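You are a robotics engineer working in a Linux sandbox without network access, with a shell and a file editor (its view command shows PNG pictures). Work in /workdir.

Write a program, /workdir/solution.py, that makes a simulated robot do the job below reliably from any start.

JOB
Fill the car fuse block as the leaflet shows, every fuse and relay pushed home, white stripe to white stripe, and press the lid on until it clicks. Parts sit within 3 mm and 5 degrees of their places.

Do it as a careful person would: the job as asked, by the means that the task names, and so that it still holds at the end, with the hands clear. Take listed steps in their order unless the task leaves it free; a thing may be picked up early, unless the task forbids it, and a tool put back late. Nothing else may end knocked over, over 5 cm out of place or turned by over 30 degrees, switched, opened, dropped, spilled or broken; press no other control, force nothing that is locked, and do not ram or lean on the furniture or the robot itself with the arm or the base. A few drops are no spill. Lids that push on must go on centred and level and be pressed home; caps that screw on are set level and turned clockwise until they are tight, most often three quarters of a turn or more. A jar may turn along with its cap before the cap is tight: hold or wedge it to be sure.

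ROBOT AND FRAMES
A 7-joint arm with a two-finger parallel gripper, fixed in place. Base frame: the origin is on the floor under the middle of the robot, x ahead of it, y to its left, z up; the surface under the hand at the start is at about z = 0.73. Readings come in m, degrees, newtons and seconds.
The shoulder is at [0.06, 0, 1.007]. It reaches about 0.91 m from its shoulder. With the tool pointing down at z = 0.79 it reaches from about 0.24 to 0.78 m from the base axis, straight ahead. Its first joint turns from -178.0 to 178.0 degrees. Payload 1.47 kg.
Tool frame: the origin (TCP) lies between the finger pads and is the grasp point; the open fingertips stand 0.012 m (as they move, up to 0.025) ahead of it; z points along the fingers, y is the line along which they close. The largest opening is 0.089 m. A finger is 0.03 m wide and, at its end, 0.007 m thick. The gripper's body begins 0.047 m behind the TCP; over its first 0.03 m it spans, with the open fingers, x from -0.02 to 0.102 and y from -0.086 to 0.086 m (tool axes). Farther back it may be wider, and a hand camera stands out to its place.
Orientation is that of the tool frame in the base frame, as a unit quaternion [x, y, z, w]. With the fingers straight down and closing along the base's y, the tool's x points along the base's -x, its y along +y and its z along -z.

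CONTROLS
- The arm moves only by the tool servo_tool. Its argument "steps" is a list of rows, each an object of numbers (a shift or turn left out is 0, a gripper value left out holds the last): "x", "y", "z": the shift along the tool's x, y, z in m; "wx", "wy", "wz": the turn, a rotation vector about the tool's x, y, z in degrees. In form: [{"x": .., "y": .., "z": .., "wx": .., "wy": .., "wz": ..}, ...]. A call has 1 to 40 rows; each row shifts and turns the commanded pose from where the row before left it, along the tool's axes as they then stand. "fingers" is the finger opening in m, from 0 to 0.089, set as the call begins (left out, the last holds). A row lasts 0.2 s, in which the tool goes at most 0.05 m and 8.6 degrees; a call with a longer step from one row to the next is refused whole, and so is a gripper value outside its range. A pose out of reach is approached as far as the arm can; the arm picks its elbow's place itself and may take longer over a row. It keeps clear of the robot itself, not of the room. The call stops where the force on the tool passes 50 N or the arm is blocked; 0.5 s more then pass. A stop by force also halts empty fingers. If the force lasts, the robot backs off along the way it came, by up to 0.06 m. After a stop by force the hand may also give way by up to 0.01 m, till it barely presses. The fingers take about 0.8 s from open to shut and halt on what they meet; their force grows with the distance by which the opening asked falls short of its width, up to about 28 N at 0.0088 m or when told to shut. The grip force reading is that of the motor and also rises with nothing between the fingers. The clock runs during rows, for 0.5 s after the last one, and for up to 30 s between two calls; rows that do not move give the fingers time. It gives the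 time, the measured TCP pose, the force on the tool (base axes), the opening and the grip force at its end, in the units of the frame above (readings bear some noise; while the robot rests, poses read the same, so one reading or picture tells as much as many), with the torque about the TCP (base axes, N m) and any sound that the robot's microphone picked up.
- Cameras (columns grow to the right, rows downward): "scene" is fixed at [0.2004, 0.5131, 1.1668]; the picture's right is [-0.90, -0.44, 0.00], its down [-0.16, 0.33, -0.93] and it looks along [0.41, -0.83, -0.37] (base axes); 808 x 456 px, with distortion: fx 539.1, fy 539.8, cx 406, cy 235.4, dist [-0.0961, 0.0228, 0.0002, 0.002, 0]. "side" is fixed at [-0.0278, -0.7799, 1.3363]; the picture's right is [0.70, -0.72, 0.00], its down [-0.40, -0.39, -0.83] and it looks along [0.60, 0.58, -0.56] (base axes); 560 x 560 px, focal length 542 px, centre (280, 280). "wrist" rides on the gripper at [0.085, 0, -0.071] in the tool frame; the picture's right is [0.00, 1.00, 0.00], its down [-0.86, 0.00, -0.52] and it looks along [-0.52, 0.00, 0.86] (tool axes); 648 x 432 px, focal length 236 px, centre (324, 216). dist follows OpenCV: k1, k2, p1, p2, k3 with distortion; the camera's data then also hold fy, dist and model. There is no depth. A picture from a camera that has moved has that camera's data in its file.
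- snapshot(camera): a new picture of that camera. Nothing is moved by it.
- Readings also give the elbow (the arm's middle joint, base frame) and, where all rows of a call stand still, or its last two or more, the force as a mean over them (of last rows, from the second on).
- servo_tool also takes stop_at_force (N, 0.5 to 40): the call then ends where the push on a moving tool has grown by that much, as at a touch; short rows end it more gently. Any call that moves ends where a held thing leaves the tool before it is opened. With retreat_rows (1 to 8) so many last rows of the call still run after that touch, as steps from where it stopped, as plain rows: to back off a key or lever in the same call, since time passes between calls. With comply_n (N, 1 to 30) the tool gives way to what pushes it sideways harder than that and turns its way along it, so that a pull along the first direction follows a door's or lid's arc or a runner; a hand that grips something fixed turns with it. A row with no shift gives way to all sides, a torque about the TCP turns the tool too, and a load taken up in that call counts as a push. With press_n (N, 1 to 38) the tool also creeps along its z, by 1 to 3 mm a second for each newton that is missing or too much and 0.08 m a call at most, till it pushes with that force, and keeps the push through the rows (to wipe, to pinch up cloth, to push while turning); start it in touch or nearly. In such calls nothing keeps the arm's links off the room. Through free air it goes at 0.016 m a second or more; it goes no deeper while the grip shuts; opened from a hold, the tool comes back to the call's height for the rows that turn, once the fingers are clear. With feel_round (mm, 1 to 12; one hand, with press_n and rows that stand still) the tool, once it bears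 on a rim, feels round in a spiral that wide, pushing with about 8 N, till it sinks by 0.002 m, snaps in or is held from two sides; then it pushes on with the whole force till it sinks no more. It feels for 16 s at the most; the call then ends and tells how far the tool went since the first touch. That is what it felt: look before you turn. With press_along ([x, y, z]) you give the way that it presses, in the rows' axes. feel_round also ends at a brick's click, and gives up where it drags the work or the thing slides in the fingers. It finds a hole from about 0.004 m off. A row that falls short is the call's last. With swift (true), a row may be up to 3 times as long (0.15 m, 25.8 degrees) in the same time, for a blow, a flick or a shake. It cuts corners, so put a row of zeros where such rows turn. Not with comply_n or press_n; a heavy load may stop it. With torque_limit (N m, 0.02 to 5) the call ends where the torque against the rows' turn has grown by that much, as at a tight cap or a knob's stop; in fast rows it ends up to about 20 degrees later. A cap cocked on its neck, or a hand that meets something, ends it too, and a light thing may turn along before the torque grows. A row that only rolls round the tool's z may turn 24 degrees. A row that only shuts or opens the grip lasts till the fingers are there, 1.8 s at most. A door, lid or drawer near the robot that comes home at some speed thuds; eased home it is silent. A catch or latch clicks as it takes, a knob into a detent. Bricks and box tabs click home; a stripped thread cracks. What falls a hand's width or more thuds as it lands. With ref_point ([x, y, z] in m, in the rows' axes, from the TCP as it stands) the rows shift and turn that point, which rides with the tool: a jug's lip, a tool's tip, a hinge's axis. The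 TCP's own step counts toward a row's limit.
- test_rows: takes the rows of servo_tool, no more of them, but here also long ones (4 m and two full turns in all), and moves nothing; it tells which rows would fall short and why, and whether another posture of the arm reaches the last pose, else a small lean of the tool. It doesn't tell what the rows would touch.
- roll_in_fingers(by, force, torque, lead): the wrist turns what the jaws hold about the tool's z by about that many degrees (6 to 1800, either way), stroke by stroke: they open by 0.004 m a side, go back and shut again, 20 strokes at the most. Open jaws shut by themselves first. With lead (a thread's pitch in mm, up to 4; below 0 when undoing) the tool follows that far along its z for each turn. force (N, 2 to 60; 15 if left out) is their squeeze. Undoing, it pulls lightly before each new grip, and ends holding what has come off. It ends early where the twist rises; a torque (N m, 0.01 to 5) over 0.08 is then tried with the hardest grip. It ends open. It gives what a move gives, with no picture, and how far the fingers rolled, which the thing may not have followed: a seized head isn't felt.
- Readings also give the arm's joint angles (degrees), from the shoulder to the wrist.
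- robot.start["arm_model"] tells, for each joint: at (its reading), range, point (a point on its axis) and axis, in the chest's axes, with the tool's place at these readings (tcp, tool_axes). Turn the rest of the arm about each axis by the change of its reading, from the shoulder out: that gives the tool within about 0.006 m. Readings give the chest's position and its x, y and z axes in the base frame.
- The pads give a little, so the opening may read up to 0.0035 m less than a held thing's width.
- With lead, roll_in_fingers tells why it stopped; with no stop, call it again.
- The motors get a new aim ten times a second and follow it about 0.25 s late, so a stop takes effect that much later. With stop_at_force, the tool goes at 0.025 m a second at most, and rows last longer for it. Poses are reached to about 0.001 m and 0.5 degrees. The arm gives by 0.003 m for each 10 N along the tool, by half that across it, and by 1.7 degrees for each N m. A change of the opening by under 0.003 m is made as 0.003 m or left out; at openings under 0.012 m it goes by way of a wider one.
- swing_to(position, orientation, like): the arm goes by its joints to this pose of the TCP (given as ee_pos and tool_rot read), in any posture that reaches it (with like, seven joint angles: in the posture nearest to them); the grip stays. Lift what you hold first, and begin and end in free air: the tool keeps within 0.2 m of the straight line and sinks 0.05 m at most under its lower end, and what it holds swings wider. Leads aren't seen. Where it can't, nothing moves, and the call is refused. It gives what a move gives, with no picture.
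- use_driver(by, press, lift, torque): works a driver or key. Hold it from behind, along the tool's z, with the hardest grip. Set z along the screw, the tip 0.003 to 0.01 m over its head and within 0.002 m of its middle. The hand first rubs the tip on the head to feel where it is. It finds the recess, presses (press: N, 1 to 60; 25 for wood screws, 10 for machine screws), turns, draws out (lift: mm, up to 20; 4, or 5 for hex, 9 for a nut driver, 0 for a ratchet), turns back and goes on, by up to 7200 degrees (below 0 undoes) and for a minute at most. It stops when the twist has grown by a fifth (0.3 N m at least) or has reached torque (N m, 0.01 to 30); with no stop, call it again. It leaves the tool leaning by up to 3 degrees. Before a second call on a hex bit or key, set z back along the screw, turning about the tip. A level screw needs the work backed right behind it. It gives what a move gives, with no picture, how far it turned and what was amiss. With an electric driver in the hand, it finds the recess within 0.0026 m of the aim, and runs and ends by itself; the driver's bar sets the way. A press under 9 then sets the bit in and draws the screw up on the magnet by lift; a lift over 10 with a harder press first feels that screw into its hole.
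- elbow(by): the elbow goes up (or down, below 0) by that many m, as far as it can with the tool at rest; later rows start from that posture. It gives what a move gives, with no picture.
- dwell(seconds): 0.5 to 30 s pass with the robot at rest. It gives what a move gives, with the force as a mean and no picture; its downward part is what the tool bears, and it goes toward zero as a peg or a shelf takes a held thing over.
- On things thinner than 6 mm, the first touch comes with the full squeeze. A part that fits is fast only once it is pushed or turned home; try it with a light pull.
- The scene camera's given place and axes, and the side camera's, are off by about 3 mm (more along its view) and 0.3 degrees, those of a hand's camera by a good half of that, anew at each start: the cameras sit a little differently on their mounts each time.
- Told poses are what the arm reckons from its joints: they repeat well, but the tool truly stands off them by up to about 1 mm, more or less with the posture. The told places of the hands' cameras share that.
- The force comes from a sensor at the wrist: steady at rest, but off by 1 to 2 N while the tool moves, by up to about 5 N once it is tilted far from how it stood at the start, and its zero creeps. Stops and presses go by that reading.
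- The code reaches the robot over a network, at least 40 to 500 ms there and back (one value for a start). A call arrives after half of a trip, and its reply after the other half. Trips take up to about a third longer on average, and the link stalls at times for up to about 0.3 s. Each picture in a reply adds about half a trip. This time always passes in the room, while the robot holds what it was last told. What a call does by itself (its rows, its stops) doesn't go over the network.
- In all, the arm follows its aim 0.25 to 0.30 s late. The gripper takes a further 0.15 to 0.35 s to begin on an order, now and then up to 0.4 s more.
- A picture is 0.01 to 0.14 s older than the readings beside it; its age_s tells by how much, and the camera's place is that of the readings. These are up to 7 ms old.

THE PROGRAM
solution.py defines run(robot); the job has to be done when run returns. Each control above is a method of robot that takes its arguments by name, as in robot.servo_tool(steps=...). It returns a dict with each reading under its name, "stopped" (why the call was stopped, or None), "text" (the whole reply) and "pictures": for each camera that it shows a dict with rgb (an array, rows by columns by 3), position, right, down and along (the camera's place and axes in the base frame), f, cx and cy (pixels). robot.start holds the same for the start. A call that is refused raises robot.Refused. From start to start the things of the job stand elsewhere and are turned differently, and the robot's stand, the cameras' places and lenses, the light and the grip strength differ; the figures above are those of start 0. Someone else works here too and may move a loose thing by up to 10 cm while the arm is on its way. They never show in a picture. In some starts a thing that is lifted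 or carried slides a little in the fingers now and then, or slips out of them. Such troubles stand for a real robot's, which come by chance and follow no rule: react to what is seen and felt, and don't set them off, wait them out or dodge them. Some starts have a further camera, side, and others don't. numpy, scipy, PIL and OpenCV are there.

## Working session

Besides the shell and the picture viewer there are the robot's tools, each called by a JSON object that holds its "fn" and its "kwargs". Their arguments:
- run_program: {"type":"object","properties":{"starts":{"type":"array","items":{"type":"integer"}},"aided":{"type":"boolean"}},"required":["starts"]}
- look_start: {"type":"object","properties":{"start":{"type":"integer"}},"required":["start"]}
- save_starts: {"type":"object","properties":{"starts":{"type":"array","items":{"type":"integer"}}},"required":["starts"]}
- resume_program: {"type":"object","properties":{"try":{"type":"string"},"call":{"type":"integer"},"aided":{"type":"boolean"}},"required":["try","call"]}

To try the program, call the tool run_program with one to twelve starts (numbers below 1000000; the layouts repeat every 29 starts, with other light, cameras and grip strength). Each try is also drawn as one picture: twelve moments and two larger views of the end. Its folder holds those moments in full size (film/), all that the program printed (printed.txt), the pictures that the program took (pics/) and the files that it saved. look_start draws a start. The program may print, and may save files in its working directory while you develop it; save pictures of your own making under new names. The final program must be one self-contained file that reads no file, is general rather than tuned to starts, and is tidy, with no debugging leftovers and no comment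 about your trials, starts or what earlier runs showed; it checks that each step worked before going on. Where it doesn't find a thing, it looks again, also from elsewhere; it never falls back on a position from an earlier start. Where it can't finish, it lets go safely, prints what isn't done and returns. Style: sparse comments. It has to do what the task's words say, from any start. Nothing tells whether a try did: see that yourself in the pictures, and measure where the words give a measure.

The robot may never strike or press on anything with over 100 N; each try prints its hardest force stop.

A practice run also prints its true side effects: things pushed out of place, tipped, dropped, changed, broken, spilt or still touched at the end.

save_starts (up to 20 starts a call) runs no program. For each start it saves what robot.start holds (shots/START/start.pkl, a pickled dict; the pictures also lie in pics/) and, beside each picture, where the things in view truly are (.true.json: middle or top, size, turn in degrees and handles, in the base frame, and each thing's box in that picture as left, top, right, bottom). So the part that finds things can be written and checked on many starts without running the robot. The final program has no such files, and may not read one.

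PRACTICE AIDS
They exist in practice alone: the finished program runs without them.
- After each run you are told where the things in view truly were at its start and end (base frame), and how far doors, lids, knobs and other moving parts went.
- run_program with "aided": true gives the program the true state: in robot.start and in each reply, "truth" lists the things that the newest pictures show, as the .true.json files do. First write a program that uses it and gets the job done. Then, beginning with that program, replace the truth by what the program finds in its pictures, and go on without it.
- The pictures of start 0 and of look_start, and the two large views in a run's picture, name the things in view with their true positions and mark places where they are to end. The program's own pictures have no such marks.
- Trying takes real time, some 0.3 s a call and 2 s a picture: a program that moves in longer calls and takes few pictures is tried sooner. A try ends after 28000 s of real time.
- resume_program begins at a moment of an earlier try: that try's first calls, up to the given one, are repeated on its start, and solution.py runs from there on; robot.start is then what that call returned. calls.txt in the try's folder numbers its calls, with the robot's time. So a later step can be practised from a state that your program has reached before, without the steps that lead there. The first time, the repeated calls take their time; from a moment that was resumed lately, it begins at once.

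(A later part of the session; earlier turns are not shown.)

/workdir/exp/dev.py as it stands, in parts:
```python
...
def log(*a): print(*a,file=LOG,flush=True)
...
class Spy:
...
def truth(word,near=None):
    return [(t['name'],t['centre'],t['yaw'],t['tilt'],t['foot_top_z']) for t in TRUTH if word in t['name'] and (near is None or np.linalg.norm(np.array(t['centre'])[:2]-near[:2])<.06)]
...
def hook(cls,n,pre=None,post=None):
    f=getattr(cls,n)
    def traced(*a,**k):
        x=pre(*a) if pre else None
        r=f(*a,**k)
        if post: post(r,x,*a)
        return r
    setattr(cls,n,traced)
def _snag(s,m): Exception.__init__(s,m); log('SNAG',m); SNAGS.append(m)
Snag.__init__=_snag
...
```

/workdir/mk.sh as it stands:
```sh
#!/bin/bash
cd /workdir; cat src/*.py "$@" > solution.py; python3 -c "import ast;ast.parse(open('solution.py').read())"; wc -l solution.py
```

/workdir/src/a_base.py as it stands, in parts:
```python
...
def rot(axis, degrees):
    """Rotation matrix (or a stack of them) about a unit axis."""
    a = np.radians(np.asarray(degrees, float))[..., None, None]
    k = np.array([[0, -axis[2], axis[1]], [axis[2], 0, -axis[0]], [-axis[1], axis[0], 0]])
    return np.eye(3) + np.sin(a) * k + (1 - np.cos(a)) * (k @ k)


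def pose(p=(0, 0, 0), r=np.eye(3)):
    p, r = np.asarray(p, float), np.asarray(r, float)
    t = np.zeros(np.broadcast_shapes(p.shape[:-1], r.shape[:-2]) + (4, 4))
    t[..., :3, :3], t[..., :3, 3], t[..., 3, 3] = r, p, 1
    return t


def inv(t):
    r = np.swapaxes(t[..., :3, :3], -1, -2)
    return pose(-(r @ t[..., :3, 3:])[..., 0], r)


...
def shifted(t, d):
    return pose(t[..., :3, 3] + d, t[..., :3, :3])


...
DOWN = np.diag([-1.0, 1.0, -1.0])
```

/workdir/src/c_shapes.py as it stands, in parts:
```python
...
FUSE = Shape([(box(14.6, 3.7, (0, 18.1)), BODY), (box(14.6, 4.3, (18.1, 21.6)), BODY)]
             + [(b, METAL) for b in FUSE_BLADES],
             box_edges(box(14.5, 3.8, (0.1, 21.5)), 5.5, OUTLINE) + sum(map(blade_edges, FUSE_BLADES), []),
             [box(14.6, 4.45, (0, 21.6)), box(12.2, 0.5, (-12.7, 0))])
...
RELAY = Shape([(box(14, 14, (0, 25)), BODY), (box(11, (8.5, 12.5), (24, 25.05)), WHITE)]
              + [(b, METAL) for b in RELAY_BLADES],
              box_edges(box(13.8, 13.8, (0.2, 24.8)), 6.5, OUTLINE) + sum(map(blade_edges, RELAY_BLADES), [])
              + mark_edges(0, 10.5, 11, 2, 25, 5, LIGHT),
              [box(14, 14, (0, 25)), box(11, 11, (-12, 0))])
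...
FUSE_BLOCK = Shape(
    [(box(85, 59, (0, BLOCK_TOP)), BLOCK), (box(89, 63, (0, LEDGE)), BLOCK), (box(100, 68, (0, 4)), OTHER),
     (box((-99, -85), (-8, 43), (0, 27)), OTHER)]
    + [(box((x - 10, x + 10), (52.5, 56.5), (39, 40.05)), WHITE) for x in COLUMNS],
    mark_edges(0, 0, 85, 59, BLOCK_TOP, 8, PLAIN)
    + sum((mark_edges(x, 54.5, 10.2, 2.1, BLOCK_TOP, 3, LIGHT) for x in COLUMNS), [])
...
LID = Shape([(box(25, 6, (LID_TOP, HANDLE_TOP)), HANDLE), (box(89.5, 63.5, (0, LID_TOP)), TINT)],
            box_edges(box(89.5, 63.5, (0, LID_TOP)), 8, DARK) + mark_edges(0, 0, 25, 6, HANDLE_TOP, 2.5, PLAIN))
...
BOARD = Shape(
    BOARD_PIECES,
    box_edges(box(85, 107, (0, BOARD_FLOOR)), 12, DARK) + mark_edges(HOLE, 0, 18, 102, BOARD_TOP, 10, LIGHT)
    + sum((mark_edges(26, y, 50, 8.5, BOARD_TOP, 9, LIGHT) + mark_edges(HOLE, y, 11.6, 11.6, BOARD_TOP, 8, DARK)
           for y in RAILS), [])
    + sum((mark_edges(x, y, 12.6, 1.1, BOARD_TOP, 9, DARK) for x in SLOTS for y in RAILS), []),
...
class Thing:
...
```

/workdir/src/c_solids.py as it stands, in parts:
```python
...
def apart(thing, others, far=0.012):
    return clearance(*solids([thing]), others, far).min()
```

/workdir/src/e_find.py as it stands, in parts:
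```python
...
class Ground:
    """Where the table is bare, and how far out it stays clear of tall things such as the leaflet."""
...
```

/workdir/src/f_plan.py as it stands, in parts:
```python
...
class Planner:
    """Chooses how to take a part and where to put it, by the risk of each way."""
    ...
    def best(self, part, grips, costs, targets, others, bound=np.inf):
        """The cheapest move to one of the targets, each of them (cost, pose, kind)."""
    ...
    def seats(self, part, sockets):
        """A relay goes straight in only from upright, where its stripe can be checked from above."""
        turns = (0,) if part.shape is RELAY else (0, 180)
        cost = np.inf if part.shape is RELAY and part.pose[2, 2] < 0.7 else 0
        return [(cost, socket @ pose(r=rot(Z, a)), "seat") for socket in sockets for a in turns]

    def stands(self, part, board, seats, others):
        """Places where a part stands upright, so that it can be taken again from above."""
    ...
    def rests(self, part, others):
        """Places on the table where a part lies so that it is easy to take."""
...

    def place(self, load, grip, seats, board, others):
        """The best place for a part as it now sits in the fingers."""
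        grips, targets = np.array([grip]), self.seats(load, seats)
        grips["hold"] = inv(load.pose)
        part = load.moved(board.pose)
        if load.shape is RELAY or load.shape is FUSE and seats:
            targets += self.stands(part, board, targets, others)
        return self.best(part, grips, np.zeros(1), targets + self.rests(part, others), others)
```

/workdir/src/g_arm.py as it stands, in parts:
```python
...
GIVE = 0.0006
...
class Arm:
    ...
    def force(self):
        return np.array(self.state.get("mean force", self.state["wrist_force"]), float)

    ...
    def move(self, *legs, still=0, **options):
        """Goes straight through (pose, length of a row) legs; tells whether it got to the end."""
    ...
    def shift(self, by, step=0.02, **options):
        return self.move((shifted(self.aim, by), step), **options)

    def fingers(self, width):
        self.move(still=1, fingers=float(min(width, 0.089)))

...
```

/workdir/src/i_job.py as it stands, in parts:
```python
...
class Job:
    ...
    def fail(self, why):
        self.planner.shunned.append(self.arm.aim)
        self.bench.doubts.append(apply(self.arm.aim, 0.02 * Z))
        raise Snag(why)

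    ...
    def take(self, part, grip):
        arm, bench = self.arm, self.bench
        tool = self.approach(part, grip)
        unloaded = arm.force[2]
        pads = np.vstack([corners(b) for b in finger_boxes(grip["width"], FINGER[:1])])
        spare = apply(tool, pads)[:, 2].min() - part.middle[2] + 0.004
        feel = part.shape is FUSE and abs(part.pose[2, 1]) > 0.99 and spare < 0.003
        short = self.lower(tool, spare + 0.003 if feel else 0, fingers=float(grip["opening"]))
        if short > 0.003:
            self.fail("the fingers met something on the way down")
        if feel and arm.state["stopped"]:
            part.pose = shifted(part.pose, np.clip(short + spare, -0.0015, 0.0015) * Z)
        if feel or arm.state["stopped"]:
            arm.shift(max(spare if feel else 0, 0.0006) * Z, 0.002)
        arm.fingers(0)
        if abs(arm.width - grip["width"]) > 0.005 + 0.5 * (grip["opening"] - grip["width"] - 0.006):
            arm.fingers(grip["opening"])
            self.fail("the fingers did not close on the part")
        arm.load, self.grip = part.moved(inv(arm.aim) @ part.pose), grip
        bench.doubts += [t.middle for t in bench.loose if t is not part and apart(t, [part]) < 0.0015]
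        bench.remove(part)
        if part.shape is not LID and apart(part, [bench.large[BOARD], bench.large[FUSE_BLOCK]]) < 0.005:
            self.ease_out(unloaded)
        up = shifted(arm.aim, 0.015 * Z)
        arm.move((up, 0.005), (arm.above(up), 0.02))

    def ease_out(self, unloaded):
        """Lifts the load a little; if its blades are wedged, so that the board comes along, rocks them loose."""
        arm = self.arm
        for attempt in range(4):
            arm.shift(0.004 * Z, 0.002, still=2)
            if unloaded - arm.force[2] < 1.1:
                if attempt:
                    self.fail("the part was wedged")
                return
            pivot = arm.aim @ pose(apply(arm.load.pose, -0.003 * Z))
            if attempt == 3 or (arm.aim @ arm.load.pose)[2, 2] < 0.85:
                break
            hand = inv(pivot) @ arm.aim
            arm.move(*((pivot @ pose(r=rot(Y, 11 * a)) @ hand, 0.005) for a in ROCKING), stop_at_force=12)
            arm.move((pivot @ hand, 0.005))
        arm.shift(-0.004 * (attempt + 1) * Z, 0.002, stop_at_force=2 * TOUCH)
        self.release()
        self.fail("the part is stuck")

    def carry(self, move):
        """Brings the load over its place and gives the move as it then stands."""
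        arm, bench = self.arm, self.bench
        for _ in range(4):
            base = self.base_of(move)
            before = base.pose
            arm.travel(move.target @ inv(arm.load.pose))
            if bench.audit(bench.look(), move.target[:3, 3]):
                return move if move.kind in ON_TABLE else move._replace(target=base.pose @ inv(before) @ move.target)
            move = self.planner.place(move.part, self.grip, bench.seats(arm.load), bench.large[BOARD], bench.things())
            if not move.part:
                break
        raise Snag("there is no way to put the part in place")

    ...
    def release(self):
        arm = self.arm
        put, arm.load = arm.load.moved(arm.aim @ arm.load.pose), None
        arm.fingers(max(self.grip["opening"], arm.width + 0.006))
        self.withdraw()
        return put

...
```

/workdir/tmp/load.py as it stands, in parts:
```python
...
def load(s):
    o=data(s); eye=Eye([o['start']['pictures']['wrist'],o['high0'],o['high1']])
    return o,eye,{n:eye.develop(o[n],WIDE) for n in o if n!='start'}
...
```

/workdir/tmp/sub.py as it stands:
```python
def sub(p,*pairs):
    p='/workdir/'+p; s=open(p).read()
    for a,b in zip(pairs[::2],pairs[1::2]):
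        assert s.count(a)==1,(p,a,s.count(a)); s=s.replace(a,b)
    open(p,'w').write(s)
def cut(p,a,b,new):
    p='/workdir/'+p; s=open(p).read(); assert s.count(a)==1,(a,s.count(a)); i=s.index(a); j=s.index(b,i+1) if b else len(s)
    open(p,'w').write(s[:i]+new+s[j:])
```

```bash
cd /workdir && grep -n " 667.2 s" runs/022_start6/calls.txt; python3 - <<'E'
exec(open('tmp/sub.py').read())
cut('src/i_job.py','    def ease_out(','    def carry(','''    def comes_free(self, unloaded):
        """Lifts the load a little; if the board comes along, sets it down again."""
        self.arm.shift(0.004 * Z, 0.002, still=2)
        free = unloaded[2] - self.arm.force[2] < 1
        if not free:
            self.arm.shift(-0.004 * Z, 0.002)
        return free

    def rock(self, degrees, unloaded):
        """Tips the load over its foot while bearing on it enough to keep the board in place."""
        arm, foot = self.arm, pose(self.arm.load.pose[:3, 3])
        for step in [0] + [np.copysign(8, degrees)] * (abs(degrees) // 8):
            give = GIVE * (arm.force - unloaded - 5 * Z)
            if not arm.move((shifted(arm.aim @ foot @ pose(r=rot(Y, step)) @ inv(foot), give), 0.02)):
                break

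    def prise(self, unloaded):
        """Levers out a part whose blades are wedged in the board."""
        arm, upright = self.arm, self.arm.aim
        if abs(upright[2, 1]) < 0.3 and (arm.width < 0.015 or arm.load.shape is RELAY):
            angle = 64 - int(np.degrees(np.arcsin(upright[2, 0])))
            self.rock(angle, unloaded)
            if all(self.comes_free(unloaded) for _ in range(4)):
                arm.move((shifted(upright, 0.03 * Z), 0.005))
                self.fail("the part was wedged")
            self.rock(-angle, unloaded)
        self.release()
        self.fail("the part is stuck")

''')
sub('src/i_job.py','unloaded = arm.force[2]','unloaded = arm.force','''        if part.shape is not LID and apart(part, [bench.large[BOARD], bench.large[FUSE_BLOCK]]) < 0.005:
            self.ease_out(unloaded)
''','''        if part.shape is not LID and apart(part, [bench.large[BOARD]]) < 0.003 and not self.comes_free(unloaded):
            self.prise(unloaded)
''')
cut('src/f_plan.py','    def place(',None,'''    def place(self, part, grip, seats, board, others):
        """The best place for a part that is already in the fingers."""
        targets = self.seats(part, seats)
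        if targets and part.shape is not LID:
            targets += self.stands(part, board, targets, others)
        return self.best(part, np.array([grip]), np.zeros(1), targets + self.rests(part, others), others)
''')
sub('exp/dev.py',"log('SNAG',m); SNAGS.append(m)","m.startswith('no move br') or log('SNAG',m) or SNAGS.append(m)")
E
cat > exp/e6.py <<'E'

def run(robot):
    job=Job(Spy(robot)); arm=job.arm; T=arm.tool
    g=arm.ground=Ground.__new__(Ground); g.kin,g.z,g.horizon=arm.kin,.73,np.full(361,.8); job.planner=Planner(arm.kin,g); job.grip={'opening':.015}
    arm.load=Thing(FUSE,pose([0,0,.0316],DOWN),RED)
    def tr(*a):
        arm.robot.snapshot(camera='wrist'); log('TRUTH',truth('board'),truth('red',T[:3,3]),truth('blue',T[:3,3]))
    hook(Job,'rock',None,tr); hook(Job,'comes_free',None,tr)
    F=arm.force; job.comes_free(F)
    try: job.prise(F)
    except Snag: tr()
E
./mk.sh exp/dev.py exp/e6.py
```

```text
379:379 667.2 s servo_tool
1799 solution.py
```

{"fn": "resume_program", "kwargs": {"try": "018_start20", "call": 177, "aided": true}}

```text
start 20: the program ran to its end; ended at 308 s after 31 calls; force stops 0; side effects: none; picture: runs/023_start20/film.png
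truly, at the start (base frame, m): car fuse block middle [0.495, -0.222, 0.75], turned 169.0 degrees; green maxi fuse middle [0.647, 0.117, 0.734], turned -114.0 degrees; red maxi fuse middle [0.622, -0.011, 0.759], turned -180.0 degrees; yellow maxi fuse middle [0.606, 0.104, 0.734], turned -143.0 degrees; orange maxi fuse middle [0.603, -0.075, 0.743], turned 178.0 degrees; yellow maxi fuse middle [0.634, 0.03, 0.751], turned -180.0 degrees; orange maxi fuse middle [0.732, -0.013, 0.734], turned -178.0 degrees; blue maxi fuse middle [0.508, 0.119, 0.734], turned -77.0 degrees; green maxi fuse middle [0.549, -0.033, 0.743], turned 154.0 degrees; grey cube relay middle [0.698, 0.108, 0.744], turned -109.0 degrees; black cube relay middle [0.487, 0.011, 0.749], turned 160.0 degrees; black cube relay middle [0.691, 0.06, 0.761], turned 90.0 degrees; purple cube relay middle [0.564, 0.03, 0.761], turned 3.0 degrees; fuse block lid middle [0.621, -0.433, 0.758], turned 20.0 degrees; fuse and relay board middle [0.607, -0.002, 0.742], turned -90.0 degrees
truly, at the end (base frame, m): car fuse block middle [0.495, -0.222, 0.75], turned 169.0 degrees; green maxi fuse middle [0.647, 0.117, 0.734], turned -114.0 degrees; red maxi fuse middle [0.625, -0.013, 0.767], turned -179.0 degrees; yellow maxi fuse middle [0.606, 0.104, 0.734], turned -143.0 degrees; orange maxi fuse middle [0.598, -0.078, 0.743], turned 179.0 degrees; yellow maxi fuse middle [0.627, 0.027, 0.751], turned -179.0 degrees; orange maxi fuse middle [0.732, -0.013, 0.734], turned -178.0 degrees; blue maxi fuse middle [0.508, 0.119, 0.734], turned -77.0 degrees; green maxi fuse middle [0.543, -0.037, 0.743], turned 155.0 degrees; grey cube relay middle [0.55, -0.27, 0.777], turned -11.0 degrees; black cube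 relay middle [0.508, -0.261, 0.777], turned -12.0 degrees; black cube relay middle [0.467, -0.253, 0.777], turned -11.0 degrees; purple cube relay middle [0.426, -0.244, 0.777], turned -11.0 degrees; fuse block lid middle [0.621, -0.433, 0.758], turned 20.0 degrees; fuse and relay board middle [0.6, -0.005, 0.742], turned -89.0 degrees; fuse block leaflet middle [0.915, -0.258, 0.863], turned -96.0 degrees
```

```bash
cd /workdir && tmp/L 023_start20 1 70 170 | grep -v "pic " | sed 's/fuse and relay //'
```

```text
 283.5 comes_free<run [621.2 -11.7 789.2] F [ 0.2 -0.2 -2.7] w 8.6 
 284.7 comes_free<run [620.8 -11.1 786.1] F [ 0.3 -0.7 -0.2] w 8.6 
TRUTH [('board', [0.607, -0.003, 0.742], -89.0, 0, [0.73, 0.754])] [('red', [0.622, -0.011, 0.759], -179.0, 0, [0.742, 0.776])] []
 285.6 rock<prise [620.8 -11.1 786. ] F [-2.6 -0.9 5.6] w 8.6 
 286.4 rock<prise [616.1 -11.9 784.3] F [ 2.1 -0.2 2.2] w 8.6 
 287.2 rock<prise [613.8 -12.1 783.1] F [ 1.8 -0.4 6.9] w 8.6 
 288.0 rock<prise [610.2 -12.4 782.3] F [2.8 0.2 6.1] w 8.6 
 289.3 rock<prise [607.6 -12.3 781.1] F [ 1.5 -0.6 6.9] w 8.6 
 290.1 rock<prise [605. -11.9 779.9] F [0.4 0.7 7.5] w 9.0 
 291.0 rock<prise [602.4 -12.4 778.1] F [1.9 0.8 6.8] w 9.0 
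 291.8 rock<prise [600.7 -12.5 776.4] F [ 2.4 -0.6 8. ] w 9.0 
 292.6 rock<prise [599.6 -12.6 773.9] F [1.5 0.4 9.9] w 9.0 
TRUTH [('board', [0.603, -0.003, 0.742], -89.0, 0, [0.73, 0.754])] [('red', [0.614, -0.012, 0.759], -179.0, 22, [0.737, 0.78])] []
 294.3 comes_free<<genexpr> [599.2 -12.6 774.2] F [ 2.9 -0.1 3. ] w 9.0 
TRUTH [('board', [0.603, -0.003, 0.742], -89.0, 0, [0.73, 0.754])] [('red', [0.614, -0.012, 0.759], -179.0, 22, [0.738, 0.78])] []
 296.0 comes_free<<genexpr> [597.7 -12.5 776.9] F [ 0.3 -0.1 -2.5] w 9.0 
 297.2 comes_free<<genexpr> [597.9 -12.6 774.5] F [-0.1 -0.2 1.5] w 9.0 
TRUTH [('board', [0.602, -0.004, 0.742], -89.0, 0, [0.73, 0.754])] [('red', [0.613, -0.012, 0.759], -179.0, 22, [0.738, 0.78])] []
 298.1 rock<prise [597.8 -12.6 774.3] F [-2. -0.1 7.6] w 9.0 
 298.9 rock<prise [599.3 -12.7 777.8] F [3.2 0. 3.8] w 9.0 
 299.7 rock<prise [603.7 -12.4 780.4] F [ 1.3 -1.2 4.7] w 9.0 
 300.5 rock<prise [608.2 -12.6 782.7] F [ 2.9 -1.1 4.1] w 9.0 
 301.3 rock<prise [612.1 -12.1 784. ] F [ 2.5 -0.2 3. ] w 9.0 
 302.2 rock<prise [617. -12.3 785. ] F [2. 0.6 1.8] w 9.0 
 303.0 rock<prise [622.7 -13. 785.4] F [0.6 0.3 4.3] w 9.0 
 303.8 rock<prise [627.6 -12.8 786.3] F [ 0.3 -0.6 6.7] w 9.0 
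 304.6 rock<prise [631.7 -13.4 786.9] F [0.6 0.4 4.6] w 9.0 
TRUTH [('board', [0.601, -0.005, 0.742], -89.0, 0, [0.73, 0.754])] [('red', [0.625, -0.013, 0.767], -179.0, 41, [0.744, 0.789])] []
 306.4 fingers<release {f: 0.015} [631.5 -13.4 786.9] F [ 0.6 -0.1 0.6] w 15.2 
 307.9 withdraw<release [630.9 -13.5 849.9] F [ 0.5 -0.5 -0.2] w 15.2 
SNAG the part is stuck
TRUTH [('board', [0.6, -0.005, 0.742], -89.0, 0, [0.73, 0.754])] [('red', [0.625, -0.013, 0.767], -179.0, 41, [0.744, 0.789])] []
```

```bash
cd /workdir && wc -l src/*.py exp/*.py && ls runs | tail -20
```

```text
    90 src/a_base.py
    83 src/b_kin.py
   158 src/c_shapes.py
    32 src/c_solids.py
   201 src/d_view.py
   198 src/e_find.py
   283 src/f_plan.py
   180 src/g_arm.py
   219 src/h_bench.py
   277 src/i_job.py
    44 exp/arm0.py
    67 exp/dev.py
    25 exp/e1.py
    28 exp/e2.py
    25 exp/e3.py
    35 exp/e4.py
    23 exp/e5.py
    11 exp/e6.py
    11 exp/e7.py
  1990 total
013_start9
014_start0
014_start3
014_start5
014_start9
015_start3
016_start3
017_start9
018_start0
018_start1
018_start20
018_start9
019_start20
020_start20
021_start20
022_start1
022_start20
022_start6
022_start9
023_start20
```

```bash
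cd /workdir && cat src/i_job.py
```

```text
# ---------------------------------------------------------------- the job

TOUCH, HELD_PUSH, FIRM_PUSH = 3, 20, 44
ON_TABLE = ("rest", "stand")
ROCKING = (1, 2, 3, 2, 1, 0, -1, -2, -3, -2, -1)
PATIENCE = 24


class Job:
    def __init__(self, robot):
        self.arm = Arm(robot)
        self.bench = Bench(self.arm)
        self.planner = self.grip = None

    def lower(self, tool, beyond=0.0, **options):
        """Comes down to a pose, ready to stop at a touch; gives how far above it the hand ended."""
        out = way_out(tool)
        legs = [(shifted(tool, lift * out), step) for lift, step in ((0.025, 0.02), (0.005, 0.005), (-beyond, 0.002))]
        self.arm.move(*[leg for leg in legs[:2] if leg[0][2, 3] < self.arm.aim[2, 3]], legs[2],
                      stop_at_force=TOUCH, **options)
        return (self.arm.aim - tool)[:3, 3] @ out

    def withdraw(self):
        out = shifted(self.arm.aim, 0.02 * way_out(self.arm.aim))
        self.arm.move((out, 0.007), (self.arm.above(out), 0.025))

    def fail(self, why):
        self.planner.shunned.append(self.arm.aim)
        self.bench.doubts.append(apply(self.arm.aim, 0.02 * Z))
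        raise Snag(why)

    def approach(self, part, grip):
        """Hovers over a part, makes sure of it and its neighbours, and gives the hand's pose for the grip."""
        bench = self.bench
        self.arm.travel(part.pose @ grip["hold"])
        view = bench.look()
        if not bench.audit(view, part.middle):
            raise Snag("things have moved")
        if part.shape is not LID and (seen := bench.sight(view, part)) is not None:
            part.pose = striped([view], part.moved(seen))
            if not alike(seen, part.pose, 0.001, 1):
                raise Snag("the stripe is on another side")
        for each in bench.loose:
            each.trusted = False
        return part.pose @ grip["hold"]

    def drag(self, move):
        arm, part = self.arm, move.part
        way = move.target @ inv(part.pose)
        tool = self.approach(part, move.grip)
        if abs(self.lower(tool, 0.006, fingers=0.0)) > 0.005:
            self.fail("the fingertips missed the part")
        arm.shift(-MM * Z)
        arm.move((way @ arm.aim, 0.003), stop_at_force=4)
        self.planner.shunned.append(tool)
        self.bench.doubts.append(apply(way, part.middle))
        self.withdraw()

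    def take(self, part, grip):
        arm, bench = self.arm, self.bench
        tool = self.approach(part, grip)
        unloaded = arm.force
        pads = np.vstack([corners(b) for b in finger_boxes(grip["width"], FINGER[:1])])
        spare = apply(tool, pads)[:, 2].min() - part.middle[2] + 0.004
        feel = part.shape is FUSE and abs(part.pose[2, 1]) > 0.99 and spare < 0.003
        short = self.lower(tool, spare + 0.003 if feel else 0, fingers=float(grip["opening"]))
        if short > 0.003:
            self.fail("the fingers met something on the way down")
        if feel and arm.state["stopped"]:
            part.pose = shifted(part.pose, np.clip(short + spare, -0.0015, 0.0015) * Z)
        if feel or arm.state["stopped"]:
            arm.shift(max(spare if feel else 0, 0.0006) * Z, 0.002)
        arm.fingers(0)
        if abs(arm.width - grip["width"]) > 0.005 + 0.5 * (grip["opening"] - grip["width"] - 0.006):
            arm.fingers(grip["opening"])
            self.fail("the fingers did not close on the part")
        arm.load, self.grip = part.moved(inv(arm.aim) @ part.pose), grip
        bench.doubts += [t.middle for t in bench.loose if t is not part and apart(t, [part]) < 0.0015]
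        bench.remove(part)
        if part.shape is not LID and apart(part, [bench.large[BOARD]]) < 0.003 and not self.comes_free(unloaded):
            self.prise(unloaded)
        up = shifted(arm.aim, 0.015 * Z)
        arm.move((up, 0.005), (arm.above(up), 0.02))

    def comes_free(self, unloaded):
        """Lifts the load a little; if the board comes along, sets it down again."""
        self.arm.shift(0.004 * Z, 0.002, still=2)
        free = unloaded[2] - self.arm.force[2] < 1
        if not free:
            self.arm.shift(-0.004 * Z, 0.002)
        return free

    def rock(self, degrees, unloaded):
        """Tips the load over its foot while bearing on it enough to keep the board in place."""
        arm, foot = self.arm, pose(self.arm.load.pose[:3, 3])
        for step in [0] + [np.copysign(8, degrees)] * (abs(degrees) // 8):
            give = GIVE * (arm.force - unloaded - 5 * Z)
            if not arm.move((shifted(arm.aim @ foot @ pose(r=rot(Y, step)) @ inv(foot), give), 0.02)):
                break

    def prise(self, unloaded):
        """Levers out a part whose blades are wedged in the board."""
        arm, upright = self.arm, self.arm.aim
        if abs(upright[2, 1]) < 0.3 and (arm.width < 0.015 or arm.load.shape is RELAY):
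            angle = 64 - int(np.degrees(np.arcsin(upright[2, 0])))
            self.rock(angle, unloaded)
            if all(self.comes_free(unloaded) for _ in range(4)):
                arm.move((shifted(upright, 0.03 * Z), 0.005))
                self.fail("the part was wedged")
            self.rock(-angle, unloaded)
        self.release()
        self.fail("the part is stuck")

    def carry(self, move):
        """Brings the load over its place and gives the move as it then stands."""
        arm, bench = self.arm, self.bench
        for _ in range(4):
            base = self.base_of(move)
            before = base.pose
            arm.travel(move.target @ inv(arm.load.pose))
            if bench.audit(bench.look(), move.target[:3, 3]):
                return move if move.kind in ON_TABLE else move._replace(target=base.pose @ inv(before) @ move.target)
            move = self.planner.place(move.part, self.grip, bench.seats(arm.load), bench.large[BOARD], bench.things())
            if not move.part:
                break
        raise Snag("there is no way to put the part in place")

    def base_of(self, move):
        return self.bench.large[FUSE_BLOCK if move.kind == "seat" else BOARD]

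    def enter(self, move):
        """Feels the blades, or the lid's rim, into their place."""
        arm, base = self.arm, self.base_of(move)
        place = inv(base.pose) @ move.target
        depth = (BLOCK_TOP - LEDGE) * MM if arm.load.shape is LID else 0.012
        early = self.lower(shifted(move.target @ inv(arm.load.pose), (depth + 0.008) * Z), still=1)
        if early > 0.004:
            self.fail("something is in the way")
        if arm.state["stopped"]:
            arm.shift(0.004 * Z, still=1)
        view = self.bench.look()
        clear = [view.behind(self.bench.things(base))]
        seen = fit(clear, base.shape.edges, base.pose[None], (3, 2, 1.5, 1.5), LEVEL, hold=10)[0][0]
        home = arm.aim @ inv(self.bench.tool_of(view)) @ seen @ place @ inv(arm.load.pose)
        arm.move((shifted(home, (arm.aim - home)[2, 3] * Z), 0.004))
        short, seating = self.lower(home, 0.002), move.kind == "seat"
        sank = arm.bear(HELD_PUSH, home[2, 3] - 0.002) if seating else 0
        if short > depth - 0.004 and sank < 0.0025 and not arm.heard:
            arm.move(still=2, press_n=HELD_PUSH if seating else TOUCH, feel_round=5,
                     press_along=(-arm.aim[2, :3]).tolist())
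            if "sank" not in str(arm.state["stopped"]) and not arm.heard:
                arm.aim = arm.tool
                self.fail("the part does not go in")

    def release(self):
        arm = self.arm
        put, arm.load = arm.load.moved(arm.aim @ arm.load.pose), None
        arm.fingers(max(self.grip["opening"], arm.width + 0.006))
        self.withdraw()
        return put

    def push_home(self, part, seat):
        """Presses on a part, or on the lid's handle, with the shut fingertips; tells whether it is home."""
        arm, home = self.arm, part.moved(seat)
        grips = touches(arm.kin, home, apply(seat, part.shape.body[1, 2] * Z))
        costs = 3 * grips["cost"] + self.planner.risk(home, grips, self.bench.things(part))
        tool = seat @ grips["hold"][np.argmin(costs + [gap(arm.aim, seat @ hold)[1] / 3000 for hold in grips["hold"]])]
        arm.travel(tool)
        if self.lower(tool, 0.004, fingers=0.0) > 0.015:
            self.fail("something is in the way")
        arm.bear(FIRM_PUSH, tool[2, 3] - 0.006)
        flush = part.shape is not LID and abs((arm.tool - tool)[2, 3]) < 0.0016
        self.withdraw()
        return arm.heard or flush

    def perform(self, move):
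        arm, bench = self.arm, self.bench
        arm.heard = False
        if move.kind == "drag":
            return self.drag(move)
        put = move.part
        if move.kind != "push":
            self.take(move.part, move.grip)
            move = self.carry(move)
            arm.heard = False
            if move.kind not in ON_TABLE:
                self.enter(move)
            elif self.lower(move.target @ inv(arm.load.pose), 0.008) > 0.01:
                self.fail("something is in the way")
            put = self.release()
            if move.kind == "hole":
                bench.doubts.append(put.middle)
            if move.kind != "seat":
                return bench.add(put.moved(move.target))
            bench.add(put)
        if not arm.heard and not self.push_home(put, move.target):
            self.fail("the part does not click home")
        bench.mark_seated(put, move.target)

    def recover(self):
        """Gets the hand empty and up again."""
        arm, bench = self.arm, self.bench
        with contextlib.suppress(Snag):
            self.withdraw()
            if arm.load:
                self.lay_down()
        if arm.lost:
            bench.mislay(arm.lost)
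            arm.lost = None
            self.withdraw()

    def lay_down(self):
        arm = self.arm
        held = arm.load.moved(arm.aim @ arm.load.pose)
        for spot, bearing in self.planner.spots(held, self.bench.things(), 0.17 if held.shape is LID else 0.09):
            put = held.moved(pose(spot, rot(Z, bearing - arm.kin.polar(held.middle)[0]) @ held.pose[:3, :3]))
            with contextlib.suppress(Snag):
                arm.travel(shifted(put.pose, -arm.ground.over(put) * Z) @ inv(held.pose) @ arm.aim)
                break
        if arm.load:
            self.lower(shifted(arm.aim, -arm.ground.over(held.moved(arm.aim @ arm.load.pose)) * Z), 0.008)
            self.bench.mislay(self.release())

    def step(self):
        """Clears up what is in doubt and makes the next move."""
        bench = self.bench
        for _ in range(12):
            if bench.doubts:
                bench.recount(bench.doubts[-1])
        wanted = {LEAFLET[row][1][column] for row, column in bench.due()}
        for colour in wanted & set(bench.missing()):
            bench.search(colour)
        if not wanted:
            bench.locate(bench.large[LID])
        move = self.planner.choose(bench)
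        if not move.part:
            bench.doubts += [part.middle for part in bench.loose if bench.seats(part)]
            raise Snag("no part that is due can be found and taken")
        self.perform(move)

    def work(self):
        bench = self.bench
        bench.survey()
        self.planner = Planner(self.arm.kin, self.arm.ground)
        tries, reason = Counter(), Snag("no move brought a part nearer to its place")
        while not bench.closed:
            tries[len(bench.seated)] += 1
            if tries[len(bench.seated)] > PATIENCE:
                raise reason
            try:
                self.step()
            except Snag as snag:
                reason = snag
                self.recover()

    def stand_clear(self):
        arm = self.arm
        with contextlib.suppress(Snag):
            if arm.load:
                self.lay_down()
            arm.shift(0.06 * Z + 0.06 * unit(arm.kin.shoulder - arm.aim[:3, 3]), fingers=WIDE)

    def undone(self):
        parts = [f"{NAMES[colour]} {'fuse' if row else 'relay'}" for row, (_, colours) in enumerate(LEAFLET)
                 for column, colour in enumerate(colours) if (row, column) not in self.bench.seated]
        return ", ".join(parts + ["lid"])


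def run(robot):
    job = Job(robot)
    try:
        job.work()
    except (Snag, robot.Refused) as reason:
        print(f"Not fitted: {job.undone()} ({reason}).")
    job.stand_clear()
```

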